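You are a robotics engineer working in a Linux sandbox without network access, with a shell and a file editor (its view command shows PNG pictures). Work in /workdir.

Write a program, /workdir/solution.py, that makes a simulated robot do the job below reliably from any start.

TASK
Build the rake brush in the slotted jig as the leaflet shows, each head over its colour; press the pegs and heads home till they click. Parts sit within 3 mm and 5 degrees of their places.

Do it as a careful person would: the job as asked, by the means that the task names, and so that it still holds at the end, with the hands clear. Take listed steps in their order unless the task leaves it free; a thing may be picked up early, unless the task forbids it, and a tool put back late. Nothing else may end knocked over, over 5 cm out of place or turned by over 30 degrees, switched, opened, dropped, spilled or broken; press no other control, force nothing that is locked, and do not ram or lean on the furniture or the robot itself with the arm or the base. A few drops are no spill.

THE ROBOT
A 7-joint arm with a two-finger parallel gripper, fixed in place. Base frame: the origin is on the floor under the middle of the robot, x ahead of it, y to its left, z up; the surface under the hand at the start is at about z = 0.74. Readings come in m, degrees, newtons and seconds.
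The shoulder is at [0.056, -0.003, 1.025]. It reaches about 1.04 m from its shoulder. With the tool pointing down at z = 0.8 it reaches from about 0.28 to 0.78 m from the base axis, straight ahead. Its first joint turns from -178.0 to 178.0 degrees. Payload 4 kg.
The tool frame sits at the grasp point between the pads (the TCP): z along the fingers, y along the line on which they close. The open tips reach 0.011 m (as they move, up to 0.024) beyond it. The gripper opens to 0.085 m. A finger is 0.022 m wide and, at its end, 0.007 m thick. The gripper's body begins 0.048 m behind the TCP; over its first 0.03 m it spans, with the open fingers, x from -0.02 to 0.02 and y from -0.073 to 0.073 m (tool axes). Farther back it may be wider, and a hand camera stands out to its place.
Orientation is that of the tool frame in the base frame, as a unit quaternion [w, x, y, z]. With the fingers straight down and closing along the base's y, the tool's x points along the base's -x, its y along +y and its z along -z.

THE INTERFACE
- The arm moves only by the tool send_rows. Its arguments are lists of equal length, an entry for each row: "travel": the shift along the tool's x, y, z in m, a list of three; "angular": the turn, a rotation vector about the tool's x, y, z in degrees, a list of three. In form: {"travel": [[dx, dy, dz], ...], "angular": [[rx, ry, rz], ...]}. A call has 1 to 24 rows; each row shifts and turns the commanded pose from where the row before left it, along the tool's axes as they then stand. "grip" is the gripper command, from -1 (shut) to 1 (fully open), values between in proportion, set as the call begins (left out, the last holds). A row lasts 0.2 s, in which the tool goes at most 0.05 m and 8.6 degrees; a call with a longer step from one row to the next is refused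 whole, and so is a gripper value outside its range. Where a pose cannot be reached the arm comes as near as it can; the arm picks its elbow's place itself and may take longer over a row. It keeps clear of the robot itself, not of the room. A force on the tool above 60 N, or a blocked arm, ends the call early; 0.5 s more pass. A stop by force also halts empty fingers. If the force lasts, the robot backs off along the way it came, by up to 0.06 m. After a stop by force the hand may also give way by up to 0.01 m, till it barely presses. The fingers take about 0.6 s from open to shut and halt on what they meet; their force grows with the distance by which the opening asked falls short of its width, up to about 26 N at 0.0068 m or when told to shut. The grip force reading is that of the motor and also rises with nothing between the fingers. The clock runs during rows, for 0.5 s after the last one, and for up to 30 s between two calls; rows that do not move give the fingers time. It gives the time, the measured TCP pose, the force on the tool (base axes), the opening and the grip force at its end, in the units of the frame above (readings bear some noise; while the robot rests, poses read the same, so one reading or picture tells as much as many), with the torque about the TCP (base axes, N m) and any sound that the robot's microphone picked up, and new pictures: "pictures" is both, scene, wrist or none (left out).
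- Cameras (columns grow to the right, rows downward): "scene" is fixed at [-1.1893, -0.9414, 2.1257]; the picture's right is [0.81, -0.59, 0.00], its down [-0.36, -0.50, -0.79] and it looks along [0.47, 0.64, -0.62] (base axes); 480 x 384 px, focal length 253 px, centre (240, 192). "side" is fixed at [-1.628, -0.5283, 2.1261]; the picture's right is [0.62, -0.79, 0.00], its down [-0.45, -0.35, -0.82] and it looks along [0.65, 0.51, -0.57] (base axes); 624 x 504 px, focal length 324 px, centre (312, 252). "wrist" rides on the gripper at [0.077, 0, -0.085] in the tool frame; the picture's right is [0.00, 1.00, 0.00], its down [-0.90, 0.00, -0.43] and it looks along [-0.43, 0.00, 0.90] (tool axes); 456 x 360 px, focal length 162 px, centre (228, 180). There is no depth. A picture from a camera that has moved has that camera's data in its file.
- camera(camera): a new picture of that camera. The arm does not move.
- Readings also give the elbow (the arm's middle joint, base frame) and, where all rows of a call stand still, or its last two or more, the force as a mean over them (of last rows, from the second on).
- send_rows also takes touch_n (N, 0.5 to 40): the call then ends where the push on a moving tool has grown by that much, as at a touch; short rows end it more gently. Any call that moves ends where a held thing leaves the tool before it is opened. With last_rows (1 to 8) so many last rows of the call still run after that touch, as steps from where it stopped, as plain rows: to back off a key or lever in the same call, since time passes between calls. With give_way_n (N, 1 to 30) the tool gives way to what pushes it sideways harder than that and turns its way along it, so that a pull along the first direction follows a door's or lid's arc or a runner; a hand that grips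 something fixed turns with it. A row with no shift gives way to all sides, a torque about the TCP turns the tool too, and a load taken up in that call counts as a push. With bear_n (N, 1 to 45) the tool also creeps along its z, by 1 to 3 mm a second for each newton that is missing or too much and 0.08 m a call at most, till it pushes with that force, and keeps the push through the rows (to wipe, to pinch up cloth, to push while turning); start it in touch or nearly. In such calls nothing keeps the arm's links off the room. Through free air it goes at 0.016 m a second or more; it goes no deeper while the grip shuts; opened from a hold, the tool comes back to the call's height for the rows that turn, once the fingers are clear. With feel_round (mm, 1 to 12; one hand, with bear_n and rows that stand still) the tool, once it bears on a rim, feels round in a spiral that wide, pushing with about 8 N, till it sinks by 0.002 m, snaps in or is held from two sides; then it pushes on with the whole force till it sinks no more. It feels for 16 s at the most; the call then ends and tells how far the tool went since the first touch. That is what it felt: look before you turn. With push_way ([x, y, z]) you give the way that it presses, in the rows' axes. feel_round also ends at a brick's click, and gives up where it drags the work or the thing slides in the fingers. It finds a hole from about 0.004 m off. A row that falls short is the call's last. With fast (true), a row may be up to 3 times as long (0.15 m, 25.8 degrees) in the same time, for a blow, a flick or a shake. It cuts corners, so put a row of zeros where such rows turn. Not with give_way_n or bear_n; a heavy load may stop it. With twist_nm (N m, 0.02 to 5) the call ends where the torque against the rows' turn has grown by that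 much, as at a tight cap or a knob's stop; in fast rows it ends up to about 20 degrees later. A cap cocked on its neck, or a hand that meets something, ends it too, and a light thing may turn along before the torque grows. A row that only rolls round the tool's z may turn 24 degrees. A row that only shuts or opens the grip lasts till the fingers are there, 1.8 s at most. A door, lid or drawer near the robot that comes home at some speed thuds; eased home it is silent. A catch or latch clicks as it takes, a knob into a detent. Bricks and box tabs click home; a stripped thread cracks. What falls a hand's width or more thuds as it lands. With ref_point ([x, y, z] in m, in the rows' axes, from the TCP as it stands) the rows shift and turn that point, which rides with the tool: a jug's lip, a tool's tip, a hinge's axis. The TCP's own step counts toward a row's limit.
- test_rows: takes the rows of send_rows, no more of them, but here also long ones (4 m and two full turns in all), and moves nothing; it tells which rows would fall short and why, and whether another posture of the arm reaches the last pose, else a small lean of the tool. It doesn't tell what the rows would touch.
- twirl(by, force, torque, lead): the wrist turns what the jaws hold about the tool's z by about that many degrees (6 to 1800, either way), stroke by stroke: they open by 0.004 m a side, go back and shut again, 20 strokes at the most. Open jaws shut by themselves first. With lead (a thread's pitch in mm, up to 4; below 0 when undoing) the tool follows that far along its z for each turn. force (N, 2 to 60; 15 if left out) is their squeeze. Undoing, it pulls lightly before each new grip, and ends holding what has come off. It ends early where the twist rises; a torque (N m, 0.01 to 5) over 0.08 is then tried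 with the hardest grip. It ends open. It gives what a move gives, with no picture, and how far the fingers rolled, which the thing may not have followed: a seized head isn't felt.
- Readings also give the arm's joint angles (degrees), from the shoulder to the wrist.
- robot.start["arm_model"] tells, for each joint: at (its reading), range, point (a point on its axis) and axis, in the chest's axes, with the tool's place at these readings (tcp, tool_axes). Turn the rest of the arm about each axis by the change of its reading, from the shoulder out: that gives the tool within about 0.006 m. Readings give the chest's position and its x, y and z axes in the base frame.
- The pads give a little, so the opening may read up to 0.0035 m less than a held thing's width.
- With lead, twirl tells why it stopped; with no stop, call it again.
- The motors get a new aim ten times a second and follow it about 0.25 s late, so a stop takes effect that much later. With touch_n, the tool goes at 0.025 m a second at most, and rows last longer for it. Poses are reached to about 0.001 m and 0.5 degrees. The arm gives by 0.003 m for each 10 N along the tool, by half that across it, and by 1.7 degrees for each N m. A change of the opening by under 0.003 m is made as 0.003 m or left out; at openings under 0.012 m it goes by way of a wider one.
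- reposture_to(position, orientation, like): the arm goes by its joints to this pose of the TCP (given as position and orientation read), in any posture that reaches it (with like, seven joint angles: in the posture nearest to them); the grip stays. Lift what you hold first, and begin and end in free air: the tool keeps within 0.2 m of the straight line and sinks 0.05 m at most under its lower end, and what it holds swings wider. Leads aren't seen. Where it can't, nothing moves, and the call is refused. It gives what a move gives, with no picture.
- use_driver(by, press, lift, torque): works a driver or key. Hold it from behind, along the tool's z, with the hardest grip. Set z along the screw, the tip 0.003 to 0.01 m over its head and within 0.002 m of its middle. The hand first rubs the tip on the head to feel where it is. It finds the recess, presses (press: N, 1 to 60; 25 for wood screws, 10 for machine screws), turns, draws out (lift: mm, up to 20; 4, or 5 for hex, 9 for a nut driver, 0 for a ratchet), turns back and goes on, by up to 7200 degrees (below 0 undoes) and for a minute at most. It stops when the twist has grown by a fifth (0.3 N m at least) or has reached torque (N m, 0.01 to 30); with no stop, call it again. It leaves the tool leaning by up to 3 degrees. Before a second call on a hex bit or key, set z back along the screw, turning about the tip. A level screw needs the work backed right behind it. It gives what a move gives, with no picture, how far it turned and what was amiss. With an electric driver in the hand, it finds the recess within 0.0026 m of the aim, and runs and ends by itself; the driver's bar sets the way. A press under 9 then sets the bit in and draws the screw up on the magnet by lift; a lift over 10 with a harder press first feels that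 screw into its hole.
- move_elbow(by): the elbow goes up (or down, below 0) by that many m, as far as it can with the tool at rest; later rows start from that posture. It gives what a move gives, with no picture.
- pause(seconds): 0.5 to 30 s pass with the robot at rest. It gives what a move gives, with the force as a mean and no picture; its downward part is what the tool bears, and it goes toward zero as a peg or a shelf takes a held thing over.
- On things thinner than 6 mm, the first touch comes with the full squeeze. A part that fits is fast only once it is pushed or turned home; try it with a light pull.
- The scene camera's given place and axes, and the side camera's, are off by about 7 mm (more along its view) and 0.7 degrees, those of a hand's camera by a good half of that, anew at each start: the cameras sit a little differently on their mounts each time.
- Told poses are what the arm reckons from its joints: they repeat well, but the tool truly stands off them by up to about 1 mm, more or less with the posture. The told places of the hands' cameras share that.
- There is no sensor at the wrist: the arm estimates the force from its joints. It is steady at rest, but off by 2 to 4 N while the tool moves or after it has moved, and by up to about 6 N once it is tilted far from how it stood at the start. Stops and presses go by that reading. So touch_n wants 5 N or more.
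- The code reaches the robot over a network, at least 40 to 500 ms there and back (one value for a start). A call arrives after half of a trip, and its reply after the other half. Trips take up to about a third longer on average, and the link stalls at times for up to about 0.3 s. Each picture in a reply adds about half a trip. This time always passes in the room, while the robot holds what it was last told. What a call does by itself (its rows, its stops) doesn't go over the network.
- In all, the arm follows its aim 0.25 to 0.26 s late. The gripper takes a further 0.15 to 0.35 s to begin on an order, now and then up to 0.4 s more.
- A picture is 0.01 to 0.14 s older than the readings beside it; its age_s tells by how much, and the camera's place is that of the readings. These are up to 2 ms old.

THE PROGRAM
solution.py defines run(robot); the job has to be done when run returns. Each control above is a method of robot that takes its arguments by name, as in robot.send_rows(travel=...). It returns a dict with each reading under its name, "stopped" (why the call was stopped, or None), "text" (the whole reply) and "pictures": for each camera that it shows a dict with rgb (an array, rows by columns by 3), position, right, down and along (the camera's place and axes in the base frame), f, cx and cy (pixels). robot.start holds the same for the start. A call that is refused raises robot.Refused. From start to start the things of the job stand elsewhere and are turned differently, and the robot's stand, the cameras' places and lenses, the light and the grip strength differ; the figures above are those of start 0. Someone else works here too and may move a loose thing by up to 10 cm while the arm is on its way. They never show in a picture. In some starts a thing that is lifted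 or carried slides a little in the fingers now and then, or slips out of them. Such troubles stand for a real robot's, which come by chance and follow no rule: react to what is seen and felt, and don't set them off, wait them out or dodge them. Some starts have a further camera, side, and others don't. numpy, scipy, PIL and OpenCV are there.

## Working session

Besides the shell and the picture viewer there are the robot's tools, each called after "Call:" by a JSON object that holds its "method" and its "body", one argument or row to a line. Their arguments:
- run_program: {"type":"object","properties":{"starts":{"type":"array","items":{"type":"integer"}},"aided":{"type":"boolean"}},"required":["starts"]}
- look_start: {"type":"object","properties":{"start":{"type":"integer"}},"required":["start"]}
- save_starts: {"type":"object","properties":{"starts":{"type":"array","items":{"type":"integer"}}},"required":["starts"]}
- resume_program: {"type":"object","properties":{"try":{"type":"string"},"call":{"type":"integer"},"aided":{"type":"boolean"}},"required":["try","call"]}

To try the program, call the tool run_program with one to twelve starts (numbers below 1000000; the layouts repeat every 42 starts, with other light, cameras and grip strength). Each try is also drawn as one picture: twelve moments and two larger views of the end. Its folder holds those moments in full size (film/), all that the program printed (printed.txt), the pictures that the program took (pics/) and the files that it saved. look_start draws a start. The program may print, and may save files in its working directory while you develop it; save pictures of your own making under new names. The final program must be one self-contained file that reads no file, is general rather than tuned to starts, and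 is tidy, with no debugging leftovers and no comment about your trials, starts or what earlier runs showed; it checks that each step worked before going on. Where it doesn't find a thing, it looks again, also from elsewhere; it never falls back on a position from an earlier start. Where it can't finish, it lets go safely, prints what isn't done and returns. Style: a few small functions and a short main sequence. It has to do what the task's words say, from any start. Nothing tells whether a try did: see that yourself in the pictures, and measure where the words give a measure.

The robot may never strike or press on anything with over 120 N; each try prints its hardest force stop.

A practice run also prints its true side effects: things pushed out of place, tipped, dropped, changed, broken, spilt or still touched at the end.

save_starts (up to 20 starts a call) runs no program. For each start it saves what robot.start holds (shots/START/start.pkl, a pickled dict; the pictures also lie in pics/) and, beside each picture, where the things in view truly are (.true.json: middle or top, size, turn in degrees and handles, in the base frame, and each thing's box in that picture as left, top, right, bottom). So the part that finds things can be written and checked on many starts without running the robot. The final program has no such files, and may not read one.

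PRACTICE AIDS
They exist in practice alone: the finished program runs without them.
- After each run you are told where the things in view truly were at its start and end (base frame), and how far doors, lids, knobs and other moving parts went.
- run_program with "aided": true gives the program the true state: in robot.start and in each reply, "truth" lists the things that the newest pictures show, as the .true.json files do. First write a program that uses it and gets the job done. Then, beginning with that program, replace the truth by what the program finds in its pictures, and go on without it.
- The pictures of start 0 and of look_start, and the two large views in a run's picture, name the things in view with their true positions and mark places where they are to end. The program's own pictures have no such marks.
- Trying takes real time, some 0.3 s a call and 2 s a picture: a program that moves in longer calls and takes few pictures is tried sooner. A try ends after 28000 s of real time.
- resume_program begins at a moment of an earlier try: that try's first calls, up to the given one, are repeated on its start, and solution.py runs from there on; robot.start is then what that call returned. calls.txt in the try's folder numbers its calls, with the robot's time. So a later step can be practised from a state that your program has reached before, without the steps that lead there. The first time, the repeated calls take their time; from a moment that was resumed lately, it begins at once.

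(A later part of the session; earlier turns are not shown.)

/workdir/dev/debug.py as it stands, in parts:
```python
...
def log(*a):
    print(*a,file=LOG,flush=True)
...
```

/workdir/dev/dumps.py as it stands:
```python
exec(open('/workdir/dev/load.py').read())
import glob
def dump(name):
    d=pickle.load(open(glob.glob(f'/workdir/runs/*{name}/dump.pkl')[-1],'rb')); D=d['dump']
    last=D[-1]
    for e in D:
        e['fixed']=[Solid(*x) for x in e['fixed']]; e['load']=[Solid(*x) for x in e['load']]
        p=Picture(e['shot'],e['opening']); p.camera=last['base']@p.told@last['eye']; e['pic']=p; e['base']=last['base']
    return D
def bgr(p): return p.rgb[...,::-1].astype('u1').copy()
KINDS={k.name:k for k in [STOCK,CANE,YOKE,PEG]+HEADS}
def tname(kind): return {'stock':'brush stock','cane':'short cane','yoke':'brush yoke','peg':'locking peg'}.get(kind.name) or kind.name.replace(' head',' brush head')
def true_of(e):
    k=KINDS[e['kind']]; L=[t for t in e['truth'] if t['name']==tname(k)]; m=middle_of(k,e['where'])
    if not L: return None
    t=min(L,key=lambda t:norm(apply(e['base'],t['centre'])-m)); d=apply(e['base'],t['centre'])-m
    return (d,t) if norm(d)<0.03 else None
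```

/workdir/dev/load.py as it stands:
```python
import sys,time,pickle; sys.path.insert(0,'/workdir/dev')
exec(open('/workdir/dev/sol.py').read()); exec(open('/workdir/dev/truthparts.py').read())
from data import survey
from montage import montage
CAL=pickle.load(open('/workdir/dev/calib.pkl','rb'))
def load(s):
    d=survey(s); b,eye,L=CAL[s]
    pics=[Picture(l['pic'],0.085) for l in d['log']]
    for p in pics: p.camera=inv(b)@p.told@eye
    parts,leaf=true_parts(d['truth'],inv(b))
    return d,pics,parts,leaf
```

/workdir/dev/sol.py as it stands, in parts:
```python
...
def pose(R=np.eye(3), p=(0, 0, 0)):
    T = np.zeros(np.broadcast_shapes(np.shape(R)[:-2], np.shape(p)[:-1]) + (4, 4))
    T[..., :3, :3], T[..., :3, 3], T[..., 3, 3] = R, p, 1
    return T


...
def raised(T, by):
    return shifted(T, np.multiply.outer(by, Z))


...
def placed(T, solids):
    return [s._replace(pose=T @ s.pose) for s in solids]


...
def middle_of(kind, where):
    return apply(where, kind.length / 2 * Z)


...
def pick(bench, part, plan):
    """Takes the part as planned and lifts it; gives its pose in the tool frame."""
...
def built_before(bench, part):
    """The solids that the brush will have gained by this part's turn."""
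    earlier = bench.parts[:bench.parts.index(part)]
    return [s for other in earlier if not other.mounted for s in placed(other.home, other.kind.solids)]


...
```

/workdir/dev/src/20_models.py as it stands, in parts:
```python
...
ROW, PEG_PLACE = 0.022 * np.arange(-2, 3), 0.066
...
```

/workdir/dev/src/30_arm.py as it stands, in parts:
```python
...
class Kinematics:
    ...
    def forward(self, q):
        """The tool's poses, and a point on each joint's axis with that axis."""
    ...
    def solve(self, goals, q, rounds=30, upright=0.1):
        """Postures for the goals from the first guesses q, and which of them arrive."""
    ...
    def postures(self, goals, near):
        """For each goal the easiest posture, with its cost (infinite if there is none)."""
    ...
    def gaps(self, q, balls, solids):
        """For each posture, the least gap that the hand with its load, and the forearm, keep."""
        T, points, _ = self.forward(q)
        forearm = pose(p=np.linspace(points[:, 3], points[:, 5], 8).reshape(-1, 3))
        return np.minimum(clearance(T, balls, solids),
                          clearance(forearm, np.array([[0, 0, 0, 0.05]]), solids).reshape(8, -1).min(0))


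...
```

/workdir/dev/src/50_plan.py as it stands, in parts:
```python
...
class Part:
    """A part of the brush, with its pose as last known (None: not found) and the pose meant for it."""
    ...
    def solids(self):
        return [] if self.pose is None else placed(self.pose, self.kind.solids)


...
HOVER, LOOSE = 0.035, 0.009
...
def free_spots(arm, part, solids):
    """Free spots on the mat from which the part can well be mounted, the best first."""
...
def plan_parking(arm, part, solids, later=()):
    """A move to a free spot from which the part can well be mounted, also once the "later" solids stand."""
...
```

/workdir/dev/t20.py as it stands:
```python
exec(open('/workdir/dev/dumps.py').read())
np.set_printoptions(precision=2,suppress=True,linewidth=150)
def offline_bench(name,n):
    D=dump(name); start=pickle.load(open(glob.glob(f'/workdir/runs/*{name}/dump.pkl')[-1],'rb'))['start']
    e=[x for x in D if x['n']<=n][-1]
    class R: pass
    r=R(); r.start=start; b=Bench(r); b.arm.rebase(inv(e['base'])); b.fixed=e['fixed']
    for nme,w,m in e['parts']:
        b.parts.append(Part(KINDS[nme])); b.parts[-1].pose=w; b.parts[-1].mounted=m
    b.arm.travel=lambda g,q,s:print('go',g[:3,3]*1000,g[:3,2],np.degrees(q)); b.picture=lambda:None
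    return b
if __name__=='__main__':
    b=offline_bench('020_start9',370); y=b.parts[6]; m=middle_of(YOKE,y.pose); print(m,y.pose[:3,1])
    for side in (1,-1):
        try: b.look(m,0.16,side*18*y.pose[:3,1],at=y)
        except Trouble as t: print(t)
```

```bash
cd /workdir/dev; cat src/50_plan.py src/55_look.py
```

```text
# ---------------------------------------------------------------- choosing grasps

class Part:
    """A part of the brush, with its pose as last known (None: not found) and the pose meant for it."""

    def __init__(self, kind, place=0.0, hole=None):
        self.kind, self.home = kind, pose(p=(0, place, kind.home))
        self.pose, self.racked = hole and pose(p=hole), bool(hole)
        self.mounted = self.seated = False

    def solids(self):
        return [] if self.pose is None else placed(self.pose, self.kind.solids)


# A hold is the part's pose in the tool frame once the fingers have shut; a gape is their opening before that.
Grasps = namedtuple("Grasps", "tools holds costs width")
Plan = namedtuple("Plan", "cost width gape hold pick pick_posture goal put_posture")
HOVER, LOOSE = 0.035, 0.009


def spins(kind, step):
    """The turns about its own axis after which a part looks the same."""
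    return pose(turn(Z, np.arange(0, 360, 180 if kind in (STOCK, YOKE) else step)))


def tools_at(R, middle, bite, width):
    """Tool poses whose tips reach by "bite" beyond a middle, as far as the mat lets them; and that bite."""
    overhang = 0.011 * np.abs(R[:, 2, 0]) + (width / 2 + 0.011) * np.abs(R[:, 2, 1]) + 0.0018
    deepest = (middle[:, 2] - overhang) / np.maximum(-R[:, 2, 2], 0.1)
    bite = np.minimum(bite, deepest - 0.3 * (0.012 - bite))
    return pose(R, middle + (bite - tip_reach(width))[:, None] * R[:, :, 2]), bite


def side_grasps(kind, where):
    """Grasps across a part's length."""
    low, high = kind.grippable
    frames = where @ spins(kind, 15) @ (pose(np.array([Z, X, Y]).T, 0.0085 * Z) if kind is YOKE else np.eye(4))
    places = np.linspace(low, high, 1 + int((high - low) / (0.0149 if kind is YOKE else 0.0029)))
    frame, place, lean, bite, side = grid(range(len(frames)), places, np.arange(0, 151, 7.5), (0.012, 0.007, 0.002),
                                          (0, 180)).reshape(-1, 5).T
    frames = frames[frame.astype(int)]
    R = frames[:, :3, :3] @ turn(Y, lean) @ DOWN @ turn(Z, side)
    tools, bite = tools_at(R, frames[:, :3, 3] + place[:, None] * frames[:, :3, 2], bite, kind.width)
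    along, lean = np.arange(low, high, 0.001), np.radians(lean)[:, None]
    across, behind = (along - place[:, None]) * np.sin(lean), (along - place[:, None]) * np.cos(lean) + bite[:, None]
    on_pad = (np.abs(across) < 0.0105) & (behind > 0.0005) & (behind < 0.035)
    contact = on_pad.sum(1)
    lever = np.abs((on_pad * along).sum(1) / np.maximum(contact, 1) - kind.balance)
    shallow = np.maximum(0.006 - (behind * on_pad).max(1), 0)
    costs = 0.06 * np.maximum(20 - contact, 0) + 25 * lever + 200 * shallow + 2 * np.abs(R[:, 2, 1]) + 0.8 * (1 + R[:, 2, 2])
    usable = (R[:, 2, 2] < -0.4) & (contact > 6)
    return Grasps(tools[usable], inv(tools[usable]) @ where, costs[usable], kind.width)


def end_grasps(kind, where):
    """Grasps from end to end, for a round part that lies too close to something for one across it."""
    spin, aside, bite, side = grid(np.arange(0, 360, 7.5), np.arange(-3, 4) * 0.003, (0.012, 0.005), (0, 180)).reshape(-1, 4).T
    R = where[:3, :3] @ turn(Z, spin) @ turn(X, 90) @ turn(Z, side)
    tools, bite = tools_at(R, middle_of(kind, where) + aside[:, None] * R[:, :, 0], bite, kind.length)
    costs = 2.5 + 80 * np.abs(aside) - 60 * bite + 1 + R[:, 2, 2]
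    usable = (R[:, 2, 2] < -0.6) & (bite > 0.001) & (kind not in (STOCK, YOKE))
    return Grasps(tools[usable], inv(tools[usable]) @ where, costs[usable], kind.length)


def askew(grasps, count=8000):
    """Some of these grasps made askew and off centre, leaving it to the fingers to draw the part straight."""
    chosen = RANDOM.permutation(np.resize(np.arange(len(grasps.costs)), count * bool(len(grasps.costs))))
    skew, off = RANDOM.uniform(-1, 1, (2, len(chosen)))
    tips = grasps.tools[chosen] @ pose(p=tip_reach(grasps.width) * Z)
    tools = (pose(turn(Z, 30 * skew) @ tips[:, :3, :3], tips[:, :3, 3])
             @ pose(p=np.outer(0.006 * off, Y) - tip_reach(grasps.width) * Z))
    return Grasps(tools, grasps.holds[chosen], grasps.costs[chosen] + 0.5 + 2 * skew ** 2 + 0.5 * off ** 2, grasps.width)


def rough_grasps(kind, where):
    """All the grasps that will do for moving a part to a better spot."""
    grasps = [side_grasps(kind, where), end_grasps(kind, where)]
    if kind is PEG:
        grasps.append(side_grasps(kind._replace(width=0.0055, grippable=(0.001, 0.024), balance=0.04), where))
    return grasps + [askew(g) for g in grasps]


def tightness(sweep, balls, solids):
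    """A cost for passing close to things at any of these stacks of poses; infinite for no room."""
    gaps = np.full(len(sweep[0]), 0.005)
    for poses in sweep:
        free = gaps > 0.0006
        if free.any():
            gaps[free] = np.minimum(gaps[free], clearance(poses[free], balls, solids, 0.005))
    return np.where(gaps > 0.0006, 4 * np.exp(-np.abs(gaps) / 0.001), np.inf)


def room_for(tools, opening, solids, own=()):
    """The tightness for the hand at these poses and above them; "own" are the solids between the fingers."""
    balls, things = hand_balls(opening), [s for s in solids if s.stuff not in ("mat", "tape")]
    cost = np.where(clearance(tools, balls, [MAT], 0.004) > 0.0006, 0, np.inf)
    for heights, obstacles in (((0, 0.015, 0.04, 0.08, 0.13), things), ((0, 0.006, 0.015), own)):
        free = np.isfinite(cost)
        cost[free] += tightness([raised(tools[free], h) for h in heights], balls, obstacles)
    return cost


def plan_move(arm, own, grasps, goals, solids, limit):
    """The best way, under that limit of cost, to take a part with the solids "own" to one of the goals; or None."""
    steep = -grasps.holds[:, 2, :3] @ goals[:, 2, :3].T
    stretch = arm.kinematics.stretch(raised(grasps.tools, HOVER / 2))
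    costs = np.where(steep > 0.35, (grasps.costs + stretch)[:, None] + 1.5 * (1 - steep), np.inf)
    gapes = np.clip(grasps.width + np.array([0.017, 0.026, 0.011, 0.006]), 0.0125, FULL_OPENING)
    order = np.argsort(costs.min(1))
    best = None
    for batch in np.array_split(order, 1 + len(order) // 200):
        if not len(batch) or costs[batch[0]].min() + 0.8 > limit:
            break
        shut = room_for(grasps.tools[batch], grasps.width, solids)
        tight = np.maximum([room_for(grasps.tools[batch], gape, solids, own) for gape in gapes], shut)
        cost = costs[batch] + tight.min(0)[:, None]
        i, j = np.nonzero(cost < limit)
        puts = goals[j] @ inv(grasps.holds[batch[i]])
        tight_put = np.maximum(room_for(puts, grasps.width, solids), room_for(puts, grasps.width + LOOSE, solids))
        cost = cost[i, j] + tight_put + arm.kinematics.stretch(puts)
        chosen = [k for k in np.argsort(cost)[:30] if cost[k] < limit]
        if not chosen:
            continue
        gape, i, j = gapes[tight.argmin(0)[i[chosen]]], batch[i[chosen]], j[chosen]
        q_pick, pick_strain = arm.kinematics.postures(raised(grasps.tools[i], HOVER / 2), arm.q)
        q_put, put_strain = arm.kinematics.postures(raised(puts[chosen], HOVER / 2), q_pick)
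        cost = cost[chosen] + pick_strain + put_strain
        k = cost.argmin()
        if cost[k] < limit:
            limit = cost[k]
            best = Plan(limit, grasps.width, gape[k], grasps.holds[i[k]], grasps.tools[i[k]], q_pick[k], goals[j[k]], q_put[k])
    return best


def plan_mounting(arm, part, where, solids, limit):
    kind = part.kind
    goals = raised(part.home, kind.release - kind.home) @ spins(kind, 30 if kind is PEG else 90)
    return plan_move(arm, placed(where, kind.solids), side_grasps(kind, where), goals, solids, limit)


def free_spots(arm, part, solids):
    """Free spots on the mat from which the part can well be mounted, the best first."""
    kind = part.kind
    spots = np.array([lying(kind, *spot) for spot in
                      grid((-0.15, -0.12, -0.09), np.arange(-0.27, 0.28, 0.03), (0, 90, 270)).reshape(-1, 3)])
    gaps = clearance(spots, balls_in(kind.solids), [s for s in solids if s.stuff not in ("mat", "tape")], 0.04)
    middles = np.array([middle_of(kind, spot) for spot in spots])
    appeal = (100 * gaps - 2 * norm(middles - middle_of(kind, part.pose), axis=1) - 2 * np.abs(middles[:, 1])
              - 10 * np.abs(middles[:, 0] + 0.12))
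    for limit in (4.5, 7):
        for i in np.argsort(-appeal)[:12]:
            if gaps[i] > 0.01 and plan_mounting(arm, part, spots[i], solids, limit):
                yield spots[i]


def plan_parking(arm, part, solids, later=()):
    """A move to a free spot from which the part can well be mounted, also once the "later" solids stand."""
    best = None
    for spot in islice(free_spots(arm, part, [*solids, *later]), 1):
        for grasps in rough_grasps(part.kind, part.pose):
            goals = raised(spot, 0.0005) @ spins(part.kind, 15)
            best = plan_move(arm, part.solids(), grasps, goals, solids, best.cost if best else 14) or best
    return best


# ---------------------------------------------------------------- looking

class Bench:
    """The robot at its bench, with what is known of the things there."""

    def __init__(self, robot):
        self.arm, self.eye = Arm(robot), np.eye(4)
        self.fixed, self.parts, self.held = [], [], None

    def loose(self):
        return [part for part in self.parts if not part.mounted and not part.racked]

    def others(self, but=None):
        return [solid for part in self.parts if part is not but for solid in part.solids()]

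    def solids(self, but=None):
        return self.fixed + self.others(but)

    def picture(self):
        picture = Picture(self.arm.rest(1, pictures="wrist")["pictures"]["wrist"], self.arm.opening)
        picture.camera = self.arm.base @ picture.told @ self.eye
        return picture

    def views(self, pictures):
        return [view_of(picture, self.fixed) for picture in pictures]

    def go(self, goals, costs):
        """Travels to the cheapest of these tool poses that has room and is within reach."""
        room = clearance(goals, self.arm.balls(), self.solids()) > 0.015
        costs = np.where(room, costs + self.arm.kinematics.stretch(goals), np.inf)
        order = np.argsort(costs)[:np.isfinite(costs).sum()]
        for batch in np.split(order, (24, 120, 400)):
            if len(batch):
                postures, strain = self.arm.kinematics.postures(goals[batch], self.arm.q)
                best = np.argmin(costs[batch] + strain)
                if np.isfinite(strain[best]):
                    return self.arm.travel(goals[batch[best]], postures[best], self.solids())
        raise Trouble("no pose within reach for a look")

    def look(self, target, away, lean=0 * Z, roll=None, at=None):
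        """A picture of the target from about so far away; the hand leans by the rotation vector "lean" (degrees)."""
        slant, side, spin, farther = grid((0, 12, 25, 40), range(0, 360, 45), range(0, 360, 30), (1, 1.25, 1.6)).reshape(-1, 4).T
        R = turn(lean, norm(lean)) @ turn(Z, side) @ turn(Y, slant) @ turn(Z, spin - side) @ DOWN
        cameras = target - (away * farther)[:, None] * R[:, :, 2]
        costs = slant / 15 + 2 * farther + np.where((slant == 0) & (side > 0), np.inf, 0)
        if roll is not None:
            costs += 2 - 2 * np.cos(np.radians(spin - roll))
        if at is not None:
            costs += 3 * np.any([hit(target, cameras - target, solid) < 1 for solid in self.solids(at)], 0)
        self.go(pose(R, cameras - R @ CAMERA_MOUNT[:3, 3]), costs)
        return self.picture()


def find_bench(bench):
    """Looks over the table from high up till racks, tapes and jig stand out."""
    arm = bench.arm
    bench.fixed = [box("other", (0.8, 0, TABLE_HEIGHT), (0.6, 1.5, 0.15))]
    pictures = [bench.picture()]
    for heading in (0, 45, -45, 85, -85):
        bench.go(pose(turn(Z, heading)) @ pose(turn(Y, -20) @ turn(Z, [180]) @ DOWN, (0.6, 0, TABLE_HEIGHT + 0.38)), 0)
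        pictures.append(bench.picture())
        worth, place = guess_bench(pictures, TABLE_HEIGHT)
        if worth > 0.5:
            return place
    raise Trouble("the jig wasn't found")


def scan(bench):
    """Pictures of the whole mat."""
    loose = box("other", (0, 0, 0.04), (0.25, 0.45, 0.04))
    spots = [(-0.04, y, 0) for y in (0.27, 0.09, -0.09, -0.27)] + [(0.13, y, 0) for y in (-0.27, -0.09, 0.09, 0.27)]
    bench.fixed.append(loose)
    try:
        return [bench.look(np.array(spot), 0.27, -15 * Y, roll=180) for spot in spots]
    finally:
        bench.fixed.pop()


def measure_bench(bench, place):
    """Fixes the bench frame, the camera's seat and the leaflet's place; gives the pictures taken for it."""
    bench.arm.rebase(place)
    bench.fixed = FIXED + [solid._replace(half=solid.half + (0.02, 0.11, 0)) for solid in placed(pose(p=(0.1, 0, 0)), LEAFLET)]
    pictures = scan(bench)
    pictures += [bench.look(0.046 * Z, 0.18, 8 * side * X, roll=180 + 90 * side) for side in (1, -1)]
    pictures.append(bench.look(LABEL.pose[:3, 3], 0.22, -42 * Y, roll=90))
    place, bench.eye, share = calibrate(pictures, place, bench.eye)
    if share < 0.5:
        raise Trouble("the jig's place couldn't be measured")
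    bench.arm.rebase(place)
    for picture in pictures:
        picture.camera = bench.arm.base @ picture.told @ bench.eye
    bench.fixed = FIXED + placed(find_leaflet(pictures), LEAFLET)
    return pictures


def read_label(pictures):
    """The kinds of head that the coloured squares on the jig ask for, from right to left."""
    spots = grid([-0.037], np.linspace(-0.005, 0.005, 5), np.linspace(0.025, 0.035, 5)).reshape(-1, 3) + np.outer(ROW, Y)[:, None]
    wanted = np.array([STUFFS[colour][:3] for colour in COLOURS])
    for picture in sorted(pictures, key=lambda p: angle_between(p.camera[:3, 3] - LABEL.pose[:3, 3], -X)):
        shades = np.median(np.log(sample(picture.rgb, picture.project(spots)) + 8) @ TO_SHADES, 1)
        misfit = norm((shades - shades.mean(0))[:, None] - (wanted - wanted.mean(0)), axis=2)
        squares, heads = linear_sum_assignment(misfit ** 2)
        if misfit[squares, heads].max() < 0.4:
            return [HEADS[i] for i in heads]
    raise Trouble("the colours on the jig couldn't be read")


def find_parts(bench, pictures):
    """Finds all the parts that lie about, the larger and gaudier ones first."""
    views = bench.views(pictures)
    for part in bench.loose():
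        part.pose = None
    for part in sorted(bench.loose(), key=lambda part: (part.kind is PEG, part.kind not in HEADS)):
        where, worth = find(part.kind, views, bench.fixed, bench.others(part))
        part.pose = where if worth > 0.1 else None


def look_closely(bench, part):
    """Two pictures of a lying part, from either side of its length."""
    middle = middle_of(part.kind, part.pose)
    length = unit(part.pose[:3, 1 if part.kind in (STOCK, YOKE) else 2] * (1, 1, 0))
    return bench.views([bench.look(middle, 0.16, side * 18 * length, at=part) for side in (1, -1)])


def locate(bench, part):
    """Measures where a part lies now; searches near by, then all over, if it isn't where it was."""
    kind = part.kind
    for attempt in range(0 if part.racked else 4):
        if part.pose is None:
            part.pose, _ = find(kind, bench.views(scan(bench)), bench.fixed, bench.others(part))
        views = look_closely(bench, part)
        where, worth = fit_lying(kind, part.pose, views, bench.solids(part))
        if worth < 0.45:
            where, worth = max((where, worth), find(kind, views, bench.fixed, bench.others(part), middle_of(kind, where)),
                               key=lambda fit: fit[1])
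        moved = norm(middle_of(kind, where) - middle_of(kind, part.pose))
        part.pose = where if worth > 0.25 else None
        if worth > 0.25 and moved < 0.03:
            return
    if not part.racked:
        raise Trouble(f"the {kind.name} wasn't found")
```

```bash
cd /workdir/dev; cat src/60_steps.py debug.py; cat t21.py; cat ctx.sh
```

```text
# ---------------------------------------------------------------- handling the parts

def pick(bench, part, plan):
    """Takes the part as planned and lifts it; gives its pose in the tool frame."""
    arm = bench.arm
    arm.grip(plan.gape)
    arm.travel(raised(plan.pick, HOVER), plan.pick_posture, bench.solids())
    if arm.lower(plan.pick) > 0.003:
        raise Trouble(f"something is in the way at the {part.kind.name}")
    arm.grip(0)
    part.racked = False
    if abs(arm.opening + 0.001 - plan.width) > 0.0035:
        arm.grip(plan.gape)
        raise Trouble(f"the fingers missed the {part.kind.name}")
    off = inv(arm.tool) @ plan.pick
    hold = nudged([off[0, 3], 0, off[2, 3], 0, off[0, 2], 0]) @ plan.hold
    arm.load, bench.held = placed(hold, part.kind.solids), (part, plan)
    arm.line(raised(arm.aim, HOVER))
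    return hold


def let_go(bench):
    """Eases the push, opens the fingers and draws them back."""
    arm = bench.arm
    arm.line(arm.tool)
    arm.load, bench.held = [], None
    arm.grip(max(arm.opening + LOOSE, 0.015))
    arm.line(arm.aim @ pose(p=-0.04 * Z))
    arm.line(raised(arm.aim, 0.04))


def lay_down(bench, put, posture):
    arm = bench.arm
    arm.travel(raised(put, HOVER), posture, bench.solids(bench.held[0]))
    arm.lower(put)
    let_go(bench)


def push(arm, floor, most, steady=0.0):
    """Presses down in small steps till a click, the floor's height or that force; tells whether it met with it.

    With "steady" above 0 it works against the arm's drifting aside.
    """
    clicks, idle, start, force = arm.clicks, arm.reading["contact_force"][2], arm.tool[:3, 3], 0
    while arm.clicks == clicks and force < most and arm.tool[2, 3] > floor and arm.aim[2, 3] > floor - 0.025:
        step = steady * (start - arm.tool[:3, 3]) * (1, 1, 0) - 0.002 * Z
        force = arm.line(shifted(arm.aim, step), step=0.0015)["contact_force"][2] - idle
    return force >= most


def enter(arm, put, depth):
    """Lowers the held part to "put", which lies by that depth in its hole; feels for the hole if it has to."""
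    def sunk():
        return depth + put[2, 3] - arm.tool[2, 3]

    arm.lower(raised(put, -0.002))
    if sunk() > 0.005:
        return True
    arm.bear(10)
    if abs(sunk()) < 0.005:
        arm.bear(10, 2, feel_round=5)
    arm.line(arm.tool)
    if 0.005 < sunk() < depth:
        arm.lower(raised(arm.aim, sunk() - depth - 0.002))
    return sunk() > 0.005


def insert(bench, part, plan):
    """Brings the part over its place and lowers it in, as far as it goes while it is held."""
    arm, kind, clicks = bench.arm, part.kind, bench.arm.clicks
    put, depth = plan.goal @ inv(pick(bench, part, plan)), kind.entry - kind.release
    arm.travel(raised(put, depth + 0.02), plan.put_posture, bench.solids(part))
    arm.line(raised(put, depth + 0.015))
    if not enter(arm, put, depth):
        raise Trouble(f"the {kind.name} didn't go in")
    if kind in HEADS:
        push(arm, put[2, 3] - 0.004, 28)
        part.seated = arm.clicks > clicks
    elif kind in (CANE, YOKE):
        part.seated = push(arm, put[2, 3] - 0.005, 8) and arm.tool[2, 3] < put[2, 3] + 0.003
    let_go(bench)
    part.pose, part.mounted = part.home, True


def press_home(bench, part):
    """Presses on the part's top with the shut finger tips, till it clicks or stands firm at the right height."""
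    arm, kind, clicks = bench.arm, part.kind, bench.arm.clicks
    spin, slant = grid((90, 270), (0, 15, -15, 30, -30)).reshape(-1, 2).T
    arm.grip(0)
    left = []
    for y in (-PEG_PLACE, PEG_PLACE) if kind is YOKE else (0,):
        top = apply(part.home, (0, y, kind.length))
        tips = pose(turn(Y, slant) @ turn(Z, spin) @ DOWN, top + 0.05 * Z)
        bench.go(tips @ pose(p=-tip_reach(0) * Z), np.abs(slant) / 10)
        goal = pose(arm.aim[:3, :3], top) @ pose(p=-tip_reach(0) * Z)
        arm.lower(goal, 6)
        firm = push(arm, goal[2, 3] - 0.005, 30 if kind in (PEG, *HEADS) else 8, steady=0.6)
        left.append(arm.tool[2, 3] - goal[2, 3] - 0.007 * abs(arm.tool[2, 1]) if firm else -1)
        arm.line(raised(arm.tool, 0.05))
    part.seated = arm.clicks > clicks or np.abs(left).max() < 0.003
    if not part.seated and max(left) < 0:
        part.pose, part.mounted = None, False
        raise Trouble(f"the {kind.name} isn't in its place")
    if not part.seated:
        raise Trouble(f"the {kind.name} doesn't go home")


def get_clear(bench):
    """Puts back whatever the fingers hold, and lifts and opens them."""
    arm = bench.arm
    if arm.opening < 0.003:
        arm.load, bench.held = [], None
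    arm.line(raised(arm.tool, 0.06 if bench.held else 0.03))
    if bench.held:
        plan = bench.held[1]
        lay_down(bench, plan.pick, plan.pick_posture)
    arm.grip(FULL_OPENING)


# ---------------------------------------------------------------- the job

def built_before(bench, part):
    """The solids that the brush will have gained by this part's turn."""
    earlier = bench.parts[:bench.parts.index(part)]
    return [s for other in earlier if not other.mounted for s in placed(other.home, other.kind.solids)]


def neighbours(bench, part, reach):
    """The loose parts that come within that reach of this one, or of the space just over it; the nearest first."""
    balls, lifts = balls_in(part.solids()), pose(p=np.outer((0.006, 0.015, 0.03), Z))
    gaps = {other: clearance(lifts, balls, other.solids(), 1.0).min() for other in bench.loose() if other is not part}
    return sorted((other for other in gaps if gaps[other] < reach), key=gaps.get)


def lying_on(bench, part):
    return [other for other in neighbours(bench, part, -0.001)
            if middle_of(other.kind, other.pose)[2] > middle_of(part.kind, part.pose)[2] + 0.004]


def make_room(bench, part):
    """Moves the part to a better spot or, failing that, one that lies on it or next to it; gives the one moved."""
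    for other in lying_on(bench, part) or [part] + neighbours(bench, part, 0.05):
        if other is not part:
            locate(bench, other)
        plan = plan_parking(bench.arm, other, bench.solids(other), built_before(bench, other))
        if plan:
            put = plan.goal @ inv(pick(bench, other, plan))
            other.pose = plan.goal
            lay_down(bench, put, plan.put_posture)
            return other
    raise Trouble(f"there is no grasp for the {part.kind.name}")


def clear_from_jig(bench, part):
    """Moves a part that the growing brush would shut in; tells whether that is settled."""
    if part.pose is None or norm(middle_of(part.kind, part.pose)[:2] / (0.16, 0.19)) > 1:
        return True
    if plan_mounting(bench.arm, part, part.pose, bench.solids(part) + built_before(bench, part), 5):
        return True
    locate(bench, part)
    return make_room(bench, part) is part


def mount(bench, part):
    """Puts the part in its place, or does a step toward that; tells whether it is in."""
    if not part.mounted:
        locate(bench, part)
        awkward = lying_on(bench, part) or (propped(part.kind, part.pose) and not part.racked)
        plan = not awkward and plan_mounting(bench.arm, part, part.pose, bench.solids(part), 7)
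        if not plan:
            return not make_room(bench, part)
        insert(bench, part, plan)
    if not part.seated:
        press_home(bench, part)
    return True


def persist(step, bench, part, tries):
    """Repeats a step till it is done, with a fresh look over the mat after any trouble; tells whether it is."""
    upset = False
    for _ in range(tries):
        try:
            get_clear(bench)
            if upset:
                find_parts(bench, scan(bench))
            upset = False
            if step(bench, part):
                return True
        except Trouble as trouble:
            print(f"Trouble: {trouble}.")
            upset = True
    return False


def run(robot):
    bench = Bench(robot)
    pictures = measure_bench(bench, find_bench(bench))
    bench.parts = ([Part(STOCK)] + [Part(CANE, y, hole) for y, hole in zip(ROW, CANE_HOLES)] + [Part(YOKE)]
                   + [Part(PEG, y) for y in (-PEG_PLACE, PEG_PLACE)]
                   + [Part(kind, y) for kind, y in zip(read_label(pictures), ROW)])
    find_parts(bench, pictures)
    for part in bench.loose()[1:]:
        persist(clear_from_jig, bench, part, 4)
    for part in bench.parts:
        if not persist(mount, bench, part, 6):
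            break
    get_clear(bench)

# ======== DEBUG HOOKS (practice only)
import pickle, time, traceback
LOG=open('log.txt','w'); TRUTH={'all':[], 'last':[]}; DUMP=[]
def log(*a):
    print(*a,file=LOG,flush=True)
def mm(v,d=1): return np.round(np.array(v)*1000,d).tolist()
def tname(kind): return {'stock':'brush stock','cane':'short cane','yoke':'brush yoke','peg':'locking peg'}.get(kind.name) or kind.name.replace(' head',' brush head')
def truth_err(arm,kind,where):
    L=[t for t in TRUTH['last'] if t['name']==tname(kind)]
    if not L or where is None: return 'no truth'
    m=middle_of(kind,where); t=min(L,key=lambda t:norm(apply(arm.base,t['centre'])-m))
    return 'true-est %s tilt %.0f/%.0f'%(mm(apply(arm.base,t['centre'])-m),t['tilt'],angle_between(where[:3,2],Z))
class Spy:
    def __init__(s,robot): s.r=robot; s.start=robot.start; s.Refused=robot.Refused; s.n=0; s.arm=None
    def __getattr__(s,name):
        def call(**k):
            try: r=getattr(s.r,name)(**k)
            except s.Refused as e: log('   REFUSED',name,str(e)[:150]); raise
            s.n+=1
            if r.get('truth'): TRUTH['last']=r['truth']
            base=s.arm.base if s.arm else np.eye(4)
            o={a:round(b,2) if isinstance(b,float) else b for a,b in k.items() if a not in('travel','angular','position','orientation','like','push_way','pictures')}
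            extra={a:r[a] for a in r if a not in s.start and not a.startswith(('joints allow','mean','truth','stopped')) and r[a]}
            if 'position' in r: log('   #%d t%.0f'%(s.n,r['time']),name[:4],o or '',mm(apply(base,r['position'])),'w%.1f'%(r['width']*1000),np.round(base[:3,:3]@r['contact_force'],1).tolist(),(r['stopped'] or '').replace('the force on the tool changed by as much as was asked','TOUCH')[:90],extra or '')
            return r
        return call
def hook(name,before=None,after=None):
    f=globals()[name]
    def g(*a,**k):
        if before: before(*a,**k)
        t0=time.process_time()
        try: r=f(*a,**k)
        except Trouble as e:
            if not hasattr(e,'seen'): log('!!',name,e); e.seen=1
            raise
        if after: after(r,time.process_time()-t0,*a,**k)
        return r
    globals()[name]=g
_B=Bench.__init__
def _init(self,robot):
    global BENCH
    _B(self,robot); robot.arm=self.arm; BENCH=self
Bench.__init__=_init
_P=Bench.picture
def _pic(self):
    p=_P(self); r=self.arm.reading
    DUMP.append(dict(n=self.arm.robot.n,shot=r['pictures']['wrist'],opening=self.arm.opening,base=self.arm.base,eye=self.eye,tool=self.arm.tool,truth=r.get('truth'),load=[tuple(x) for x in self.arm.load],fixed=[tuple(x) for x in self.fixed],parts=[(x.kind.name,x.pose,x.mounted) for x in self.parts]))
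    return p
Bench.picture=_pic
def peek(tag,kind,where):
    if BENCH.arm.robot.start.get('truth') is not None:
        BENCH.picture(); DUMP[-1].update(tag=tag,kind=kind.name,where=where); log('  ',tag,kind.name,truth_err(BENCH.arm,kind,where))
hook('guess_bench',after=lambda r,t,*a:log('guess',round(r[0],2),mm(r[1][:3,3]),'%.1fs'%t))
hook('calibrate',after=lambda r,t,*a:log('calib',round(r[2],2),mm(r[0][:3,3]),'yaw %.2f'%np.degrees(np.arctan2(r[0][1,0],r[0][0,0])),mm(r[1][:3,3]),'%.1fs'%t))
hook('find_leaflet',after=lambda r,t,*a:log('leaflet',mm(r[:3,3])))
hook('read_label',after=lambda r,t,*a:log('label',[k.name for k in r]))
hook('find',after=lambda r,t,kind,*a:log('  find',kind.name,round(r[1],2),mm(middle_of(kind,r[0]),0),'%.1fs'%t))
hook('locate',after=lambda r,t,b,p:log('  located',p.kind.name,mm(middle_of(p.kind,p.pose),0),truth_err(b.arm,p.kind,p.pose),'%.1fs'%t))
hook('fit_lying',after=lambda r,t,kind,*a:log('    fit',kind.name,round(r[1],2),mm(middle_of(kind,r[0]),0)))
hook('mount',before=lambda b,p:log('== mount',p.kind.name),after=lambda r,t,b,p:r and (get_clear(b),b.look(middle_of(p.kind,p.home)*(1,1,0)+(p.kind.home+p.kind.length)*Z,0.15,-30*Y),peek('mounted',p.kind,p.home)))
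hook('pick',before=lambda b,p,pl:log('  pick cost %.1f w%.0f/%.0f'%(pl.cost,pl.width*1000,pl.gape*1000),mm(pl.pick[:3,3],0),'z',pl.pick[:3,2].round(2),'goal',mm(pl.goal[:3,3],0),'put z',(pl.goal@inv(pl.hold))[:3,2].round(2)),after=lambda r,t,b,p,pl:peek('held',p.kind,b.arm.tool@r))
hook('make_room',before=lambda b,p:log('== make room for',p.kind.name),after=lambda r,t,b,p:EVENTS.append(r.kind.name[:4]))
hook('let_go',before=lambda b:b.held and peek('before release',b.held[0].kind,b.arm.tool@b.arm.load[0].pose@inv(b.held[0].kind.solids[0].pose)))
_L=Arm.lower
def _lower(self,goal,*a):
    b=BENCH
    if b.held and not getattr(b,'hovered',None) is b.held:
        b.hovered=b.held; peek('hover',b.held[0].kind,self.tool@self.load[0].pose@inv(b.held[0].kind.solids[0].pose))
    return _L(self,goal,*a)
Arm.lower=_lower
hook('press_home',before=lambda b,p:log('  press',p.kind.name))
hook('plan_parking',after=lambda r,t,*a:log('  plan_parking',bool(r),'%.1fs'%t))
EVENTS=[]
_run=run
def run(robot):
    spy=Spy(robot)
    try: _run(spy)
    except Exception as e: log(traceback.format_exc()); print('EXC',repr(e)[:200])
    print('calls',spy.n,'t %.0f'%BENCH.arm.reading['time'],'mounted',sum(p.mounted for p in BENCH.parts),'clicks',BENCH.arm.clicks,'parked',*EVENTS,'cpu %.0f'%time.process_time())
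    pickle.dump(dict(dump=DUMP,start={k:v for k,v in robot.start.items() if k not in('pictures',)}),open('dump.pkl','wb'))
exec(open('/workdir/dev/t20.py').read().split("if __name__")[0])
name='021_start11'; D=dump(name); log=open(f'/workdir/runs/{name}/log.txt').read().split('\n')
for i,l in enumerate(log):
    if 'no free way' in l:
        n=int([x for x in log[:i] if x.startswith('   #')][-1].split()[0][1:]); e=[x for x in D if x['n']<=n][-1]
        b=offline_bench(name,n); arm=b.arm; k=KINDS[e['kind']]; part=[p for p in b.parts if p.kind is k][0]
        q,_=arm.kinematics.postures(e['tool'][None],np.radians([0,35,0,85,0,60,0])); arm.q=q[0]; arm.tool=e['tool']; arm.opening=e['opening']; arm.load=e['load']
        put=part.pose@inv(inv(e['tool'])@e['where']); goal=raised(put,HOVER); post,_=arm.kinematics.postures(goal[None],arm.q); solids=b.solids(part)
        print(e['kind'],np.degrees(arm.q),np.degrees(post[0]),goal[:3,3])
        q = arm.kinematics.solve(goal[None], post, upright=0.02)[0][0]
        balls, ends = arm.balls(), np.array([arm.tool[:3, 3], goal[:3, 3]]); at_ends = arm.kinematics.gaps(np.array([arm.q, q]), balls, solids); print('ends',at_ends*1000)
        for lift in (0, 0.03, 0.06, 0.1, 0.15, 0.22, 0.3):
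            route = arm.route(q, lift); path = np.linspace(np.vstack([arm.q, route[:-1]]), route, 14)[1:].transpose(1,0,2).reshape(-1, 7); T=arm.kinematics.forward(path)[0]
            away = norm(T[:, None, :3, 3] - ends, axis=2); needed = np.minimum(np.min(np.minimum(at_ends - 0.001, at_ends / 3) + 0.05 * np.maximum(away - 0.04, 0), 1),0.015)
            g=arm.kinematics.gaps(path, balls, solids); j=np.argmin(g-needed); s=min(solids,key=lambda s:arm.kinematics.gaps(path[j:j+1],balls,[s])[0])
            print(lift,len(route),j,'gap %.1f need %.1f'%(g[j]*1000,needed[j]*1000),T[j,:3,3]*1000,s.stuff,s.pose[:3,3]*1000)
#!/bin/bash
# ctx.sh run pattern before after : lines round the first match
n=$(grep -n -m1 -F -- "$2" /workdir/runs/$1/log.txt | cut -d: -f1); sed -n "$((n-$3)),$((n+$4))p" /workdir/runs/$1/log.txt | sed 's/; the commanded pose.*//; s/stopped in row//' | cut -c1-170
```

```bash
cd /workdir/dev; cat t20.py | head -40; grep -n -B14 "no free way" /workdir/runs/021_start11/log.txt | cut -c1-190
```

```text
exec(open('/workdir/dev/dumps.py').read())
np.set_printoptions(precision=2,suppress=True,linewidth=150)
def offline_bench(name,n):
    D=dump(name); start=pickle.load(open(glob.glob(f'/workdir/runs/*{name}/dump.pkl')[-1],'rb'))['start']
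    e=[x for x in D if x['n']<=n][-1]
    class R: pass
    r=R(); r.start=start; b=Bench(r); b.arm.rebase(inv(e['base'])); b.fixed=e['fixed']
    for nme,w,m in e['parts']:
        b.parts.append(Part(KINDS[nme])); b.parts[-1].pose=w; b.parts[-1].mounted=m
    b.arm.travel=lambda g,q,s:print('go',g[:3,3]*1000,g[:3,2],np.degrees(q)); b.picture=lambda:None
    return b
if __name__=='__main__':
    b=offline_bench('020_start9',370); y=b.parts[6]; m=middle_of(YOKE,y.pose); print(m,y.pose[:3,1])
    for side in (1,-1):
        try: b.look(m,0.16,side*18*y.pose[:3,1],at=y)
        except Trouble as t: print(t)
551-    fit yoke 0.68 [142.0, -352.0, 5.0]
552-  located yoke [142.0, -352.0, 5.0] true-est [-0.7, -0.2, -0.2] tilt 0/0 2.4s
553-== make room for yoke
554-  plan_parking True 3.0s
555-  pick cost 5.5 w22/39 [110.0, -351.0, 30.0] z [ 0.6  -0.12 -0.79] goal [-120.0, 120.0, 0.0] put z [-0.61  0.   -0.79]
556-   #388 t848 send {'grip': -0.08} [54.0, -298.7, 34.7] w39.5 [4.2, 2.0, 3.4]  
557-   #389 t852 repo  [72.7, -315.8, 44.1] w39.5 [3.8, 2.7, 3.8]  
558-   #390 t856 repo  [92.1, -333.4, 55.0] w39.5 [3.5, 0.4, 3.4]  
559-   #391 t859 repo  [110.1, -350.5, 65.5] w39.5 [3.6, 1.1, 2.6]  
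560-   #392 t862 send {'touch_n': 7} [110.4, -350.7, 30.1] w39.5 [4.2, -0.0, 5.1]  
561-   #393 t863 send {'grip': -1.0} [110.1, -351.0, 30.5] w22.0 [4.0, -0.7, 5.1]  
562-   #394 t864 send  [110.2, -350.1, 64.5] w22.0 [3.3, 0.6, 2.3]  
563-   #395 t866 send  [110.0, -350.6, 65.3] w22.0 [4.1, 0.8, 2.6]  
564-   held yoke true-est [0.7, -0.9, 0.9] tilt 2/0
565:!! make_room no free way for the arm
--
968-   #715 t1580 repo  [7.3, -179.5, 61.7] w85.1 [3.2, 0.8, 1.6]  
969-   #716 t1581 send  [7.5, -179.7, 60.9] w85.1 [3.3, 0.8, 2.1]  
970-    fit pine head 0.67 [102.0, -190.0, 9.0]
971-  located pine head [102.0, -190.0, 9.0] true-est [-0.5, -0.3, -0.5] tilt 90/90 3.8s
972-== make room for pine head
973-  plan_parking True 3.4s
974-  pick cost 2.1 w18/35 [93.0, -192.0, 31.0] z [ 0.22 -0.14 -0.97] goal [-120.0, -34.0, 10.0] put z [-0.26  0.   -0.97]
975-   #717 t1588 send {'grip': -0.18} [7.5, -179.7, 60.9] w35.2 [3.2, 0.7, 2.0]  
976-   #718 t1591 repo  [93.8, -192.6, 66.2] w35.5 [2.6, 0.4, 1.8]  
977-   #719 t1594 send {'touch_n': 7} [93.4, -192.6, 30.4] w35.5 [3.1, 0.6, 3.4]  
978-   #720 t1596 send {'grip': -1.0} [93.4, -192.6, 30.7] w18.1 [3.1, 0.7, 3.4]  
979-   #721 t1597 send  [93.6, -192.6, 65.9] w18.1 [3.2, 0.5, 0.9]  
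980-   #722 t1598 send  [93.6, -192.6, 65.7] w18.1 [2.9, 0.9, 1.7]  
981-   held pine head true-est [0.1, -0.2, -0.7] tilt 90/90
982:!! make_room no free way for the arm
--
1025-   #758 t1695 repo  [8.2, -179.6, 60.6] w85.1 [2.2, -0.0, 3.3]  
1026-   #759 t1696 send  [8.3, -179.7, 60.7] w85.1 [2.2, 0.1, 3.3]  
1027-    fit pine head 0.68 [102.0, -190.0, 9.0]
1028-  located pine head [102.0, -190.0, 9.0] true-est [-0.4, -0.1, -0.5] tilt 90/90 4.4s
1029-== make room for pine head
1030-  plan_parking True 3.8s
1031-  pick cost 2.1 w18/29 [94.0, -193.0, 31.0] z [ 0.22 -0.14 -0.97] goal [-120.0, -34.0, 10.0] put z [-0.26  0.   -0.97]
1032-   #760 t1703 send {'grip': -0.32} [8.3, -179.7, 60.7] w28.9 [2.3, 0.1, 3.3]  
1033-   #761 t1707 repo  [94.0, -192.6, 65.2] w28.9 [1.6, 2.5, 3.0]  
1034-   #762 t1709 send {'touch_n': 7} [93.7, -193.0, 30.0] w28.9 [2.4, 1.3, 4.9]  
1035-   #763 t1710 send {'grip': -1.0} [94.1, -193.2, 30.9] w18.1 [2.4, 1.2, 5.0]  
1036-   #764 t1712 send  [94.0, -192.7, 65.3] w18.1 [2.3, 1.0, 2.1]  
1037-   #765 t1713 send  [94.2, -192.7, 65.7] w18.1 [2.3, 1.0, 2.1]  
1038-   held pine head true-est [-0.4, -0.5, 0.1] tilt 90/90
1039:!! make_room no free way for the arm
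```

```bash
cd /workdir/dev; cat > t21.py <<'EOF'
exec(open('/workdir/dev/t20.py').read().split("if __name__")[0])
name='021_start11'; D=dump(name); log=open(f'/workdir/runs/{name}/log.txt').read().split('\n')
for i,l in enumerate(log):
    if 'no free way' in l:
        n=int([x for x in log[:i] if x.startswith('   #')][-1].split()[0][1:]); e=[x for x in D if x['n']<=n][-1]
        b=offline_bench(name,n); arm=b.arm; k=KINDS[e['kind']]; part=[p for p in b.parts if p.kind is k][0]
        prev=[x for x in D if x['n']<e['n']][-1]
        arm.q=arm.kinematics.postures(prev['tool'][None],np.radians([0,35,0,85,0,60,0]))[0][0]
        plan=plan_parking(arm,part,b.solids(part),built_before(b,part))
        arm.tool=raised(plan.pick,HOVER); arm.q=arm.kinematics.solve(arm.tool[None],plan.pick_posture[None],upright=0.02)[0][0]; arm.opening=e['opening']; arm.load=placed(plan.hold,k.solids)
        put=plan.goal@inv(plan.hold); goal=raised(put,HOVER); post=plan.put_posture[None]; solids=b.solids(part)
        print(e['kind'],np.degrees(arm.q),np.degrees(post[0]),goal[:3,3],plan.pick[:3,3])
        q,ok = arm.kinematics.solve(goal[None], post, upright=0.02); q=q[0]; print(ok)
        balls, ends = arm.balls(), np.array([arm.tool[:3, 3], goal[:3, 3]]); at_ends = arm.kinematics.gaps(np.array([arm.q, q]), balls, solids); print('ends',at_ends*1000)
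        for lift in (0, 0.03, 0.06, 0.1, 0.15, 0.22, 0.3):
            route = arm.route(q, lift); path = np.linspace(np.vstack([arm.q, route[:-1]]), route, 14)[1:].transpose(1,0,2).reshape(-1, 7); T=arm.kinematics.forward(path)[0]
            away = norm(T[:, None, :3, 3] - ends, axis=2); needed = np.minimum(np.min(np.minimum(at_ends - 0.001, at_ends / 3) + 0.05 * np.maximum(away - 0.04, 0), 1),0.015)
            g=arm.kinematics.gaps(path, balls, solids); j=np.argmin(g-needed); s=min(solids,key=lambda s:arm.kinematics.gaps(path[j:j+1],balls,[s])[0])
            print(lift,len(route),j,'gap %.1f need %.1f'%(g[j]*1000,needed[j]*1000),T[j,:3,3]*1000,T[j,:3,2],s.stuff,s.pose[:3,3]*1000)
EOF
python t21.py
```

```text
yoke [-42.33  75.6   -1.36  29.41 -16.77  40.53  29.59] [   9.06   67.7    39.16   62.64  -23.29   95.69 -153.35] [-0.12  0.12  0.06] [ 0.14 -0.35  0.03]
[ True]
ends [17.01 19.27]
0 4 33 gap -44.8 need 13.6 [-27.73 -38.29  58.08] [-0.26  0.03 -0.96] cane [  0. -44. 135.]
0.03 6 45 gap -25.1 need 14.2 [-22.38 -47.19  87.82] [-0.24  0.03 -0.97] cane [  0. -44. 135.]
0.06 6 52 gap -21.4 need 11.2 [-59.39  13.03 121.79] [-0.4   0.02 -0.92] cane [  0. -22. 135.]
0.1 6 42 gap -10.2 need 15.0 [ -6.88 -74.71 158.58] [-0.17  0.03 -0.99] cane [  0. -44. 135.]
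0.15 6 45 gap 12.1 need 15.0 [-21.24 -47.55 208.18] [-0.24  0.03 -0.97] cane [  0. -44. 135.]
0.22 6 50 gap -9.7 need 15.0 [ 33.37  28.02 210.57] [ 0. -0. -1.] cane [  0.   0. 135.]
0.3 6 3 gap -0.6 need 10.7 [ 159.94 -362.46  201.46] [ 0.65 -0.31 -0.7 ] other [ 210. -615.  125.]Traceback (most recent call last):
  File "/workdir/dev/t21.py", line 10, in <module>
    arm.tool=raised(plan.pick,HOVER); arm.q=arm.kinematics.solve(arm.tool[None],plan.pick_posture[None],upright=0.02)[0][0]; arm.opening=e['opening']; arm.load=placed(plan.hold,k.solids)
                    ^^^^^^^^^
AttributeError: 'NoneType' object has no attribute 'pick'
```

```bash
cd /workdir/dev; cat dumps.py; python - <<'EOF'
exec(open('/workdir/dev/t20.py').read().split("if __name__")[0])
b=offline_bench('021_start11',722)
for p in b.parts: print(p.kind.name,None if p.pose is None else middle_of(p.kind,p.pose)*1000,p.mounted)
part=[p for p in b.parts if p.kind.name=='pine head'][0]
print(len(list(islice(free_spots(b.arm,part,b.solids(part)+built_before(b,part)),1))))
EOF
```

```text
exec(open('/workdir/dev/load.py').read())
import glob
def dump(name):
    d=pickle.load(open(glob.glob(f'/workdir/runs/*{name}/dump.pkl')[-1],'rb')); D=d['dump']
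    last=D[-1]
    for e in D:
        e['fixed']=[Solid(*x) for x in e['fixed']]; e['load']=[Solid(*x) for x in e['load']]
        p=Picture(e['shot'],e['opening']); p.camera=last['base']@p.told@last['eye']; e['pic']=p; e['base']=last['base']
    return D
def bgr(p): return p.rgb[...,::-1].astype('u1').copy()
KINDS={k.name:k for k in [STOCK,CANE,YOKE,PEG]+HEADS}
def tname(kind): return {'stock':'brush stock','cane':'short cane','yoke':'brush yoke','peg':'locking peg'}.get(kind.name) or kind.name.replace(' head',' brush head')
def true_of(e):
    k=KINDS[e['kind']]; L=[t for t in e['truth'] if t['name']==tname(k)]; m=middle_of(k,e['where'])
    if not L: return None
    t=min(L,key=lambda t:norm(apply(e['base'],t['centre'])-m)); d=apply(e['base'],t['centre'])-m
    return (d,t) if norm(d)<0.03 else None
stock [ 0.  0. 62.] True
cane [  0. -44. 135.] True
cane [  0. -22. 135.] True
cane [  0.   0. 135.] True
cane [  0.  22. 135.] True
cane [  0.  44. 135.] True
yoke [  0.   0. 128.] True
peg [  0.  -66.  126.5] True
peg [  0.   66.  126.5] True
hemp head [  0. -44. 187.] True
heather head [  0. -22. 187.] True
rush head [  0.   0. 187.] True
pine head [ 101.65 -190.04    9.3 ] False
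flax head [ -85.81 -276.1     9.3 ] False
0
```

```bash
cd /workdir/dev; python - <<'EOF'
s=open('t20.py').read()
s=s.replace("for nme,w,m in e['parts']:\n        b.parts.append(Part(KINDS[nme]));","for (nme,w,m),y in zip(e['parts'],[0,*ROW,0,-PEG_PLACE,PEG_PLACE,*ROW]):\n        b.parts.append(Part(KINDS[nme],y));")
open('t20.py','w').write(s)
EOF
python t21.py
```

```text
yoke [-42.33  75.6   -1.36  29.41 -16.77  40.53  29.59] [   9.06   67.7    39.16   62.64  -23.29   95.69 -153.35] [-0.12  0.12  0.06] [ 0.14 -0.35  0.03]
[ True]
ends [17.01 19.27]
0 4 33 gap -44.8 need 13.6 [-27.73 -38.29  58.08] [-0.26  0.03 -0.96] cane [  0. -44. 135.]
0.03 6 45 gap -25.1 need 14.2 [-22.38 -47.19  87.82] [-0.24  0.03 -0.97] cane [  0. -44. 135.]
0.06 6 52 gap -21.4 need 11.2 [-59.39  13.03 121.79] [-0.4   0.02 -0.92] cane [  0. -22. 135.]
0.1 6 42 gap -10.2 need 15.0 [ -6.88 -74.71 158.58] [-0.17  0.03 -0.99] cane [  0. -44. 135.]
0.15 6 45 gap 12.1 need 15.0 [-21.24 -47.55 208.18] [-0.24  0.03 -0.97] cane [  0. -44. 135.]
0.22 6 50 gap -9.7 need 15.0 [ 33.37  28.02 210.57] [ 0. -0. -1.] cane [  0.   0. 135.]
0.3 6 3 gap -0.6 need 10.7 [ 159.94 -362.46  201.46] [ 0.65 -0.31 -0.7 ] other [ 210. -615.  125.]
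pine head [-32.53  65.74  -5.45  41.83   6.41  57.63  85.55] [-21.77  50.75  -0.41  79.57   6.42  63.83 107.97] [-0.11 -0.01  0.07] [ 0.09 -0.19  0.03]
[ True]
ends [17.56 12.64]
0 1 7 gap -34.6 need 7.9 [-21.44 -70.37  56.17] [-0.07 -0.04 -1.  ] hemp [  0. -44. 194.]
0.03 3 20 gap -29.1 need 8.0 [-21.25 -70.63  86.86] [-0.07 -0.04 -1.  ] hemp [  0. -44. 194.]
0.06 3 20 gap -24.2 need 8.4 [-20.86 -70.87 117.58] [-0.07 -0.04 -1.  ] hemp [  0. -44. 194.]
0.1 3 22 gap -22.2 need 8.1 [-55.94 -44.22 160.53] [-0.15 -0.02 -0.99] hemp [  0. -44. 194.]
0.15 3 20 gap -5.6 need 11.5 [-17.87 -72.29 210.52] [-0.07 -0.04 -1.  ] hemp [  0. -44. 194.]
0.22 3 32 gap 5.8 need 7.2 [-103.05  -12.26  164.84] [-0.26 -0.   -0.97] heather [  0. -22. 194.]
0.3 3 33 gap -3.1 need 7.4 [-84.15 -19.05 164.02] [-0.08 -0.07 -0.99] heather [  0. -22. 194.]
pine head [-32.58  65.92  -5.56  41.44   6.39  57.84  86.02] [-21.77  50.75  -0.41  79.57   6.42  63.83 107.97] [-0.11 -0.01  0.07] [ 0.09 -0.19  0.03]
[ True]
ends [16.96 12.64]
0 1 7 gap -34.6 need 7.9 [-20.9  -70.42  56.16] [-0.07 -0.04 -1.  ] hemp [  0. -44. 194.]
0.03 3 20 gap -29.2 need 8.0 [-20.7  -70.69  86.86] [-0.07 -0.03 -1.  ] hemp [  0. -44. 194.]
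0.06 3 20 gap -24.4 need 8.5 [-20.3  -70.95 117.6 ] [-0.07 -0.04 -1.  ] hemp [  0. -44. 194.]
0.1 3 22 gap -21.9 need 8.1 [-55.55 -44.27 160.56] [-0.15 -0.02 -0.99] hemp [  0. -44. 194.]
0.15 3 20 gap -6.3 need 11.5 [-17.16 -72.43 210.63] [-0.07 -0.04 -1.  ] hemp [  0. -44. 194.]
0.22 3 32 gap 5.8 need 7.2 [-103.05  -12.26  164.84] [-0.26 -0.   -0.97] heather [  0. -22. 194.]
0.3 3 33 gap -3.1 need 7.4 [-84.15 -19.05 164.02] [-0.08 -0.07 -0.99] heather [  0. -22. 194.]
```

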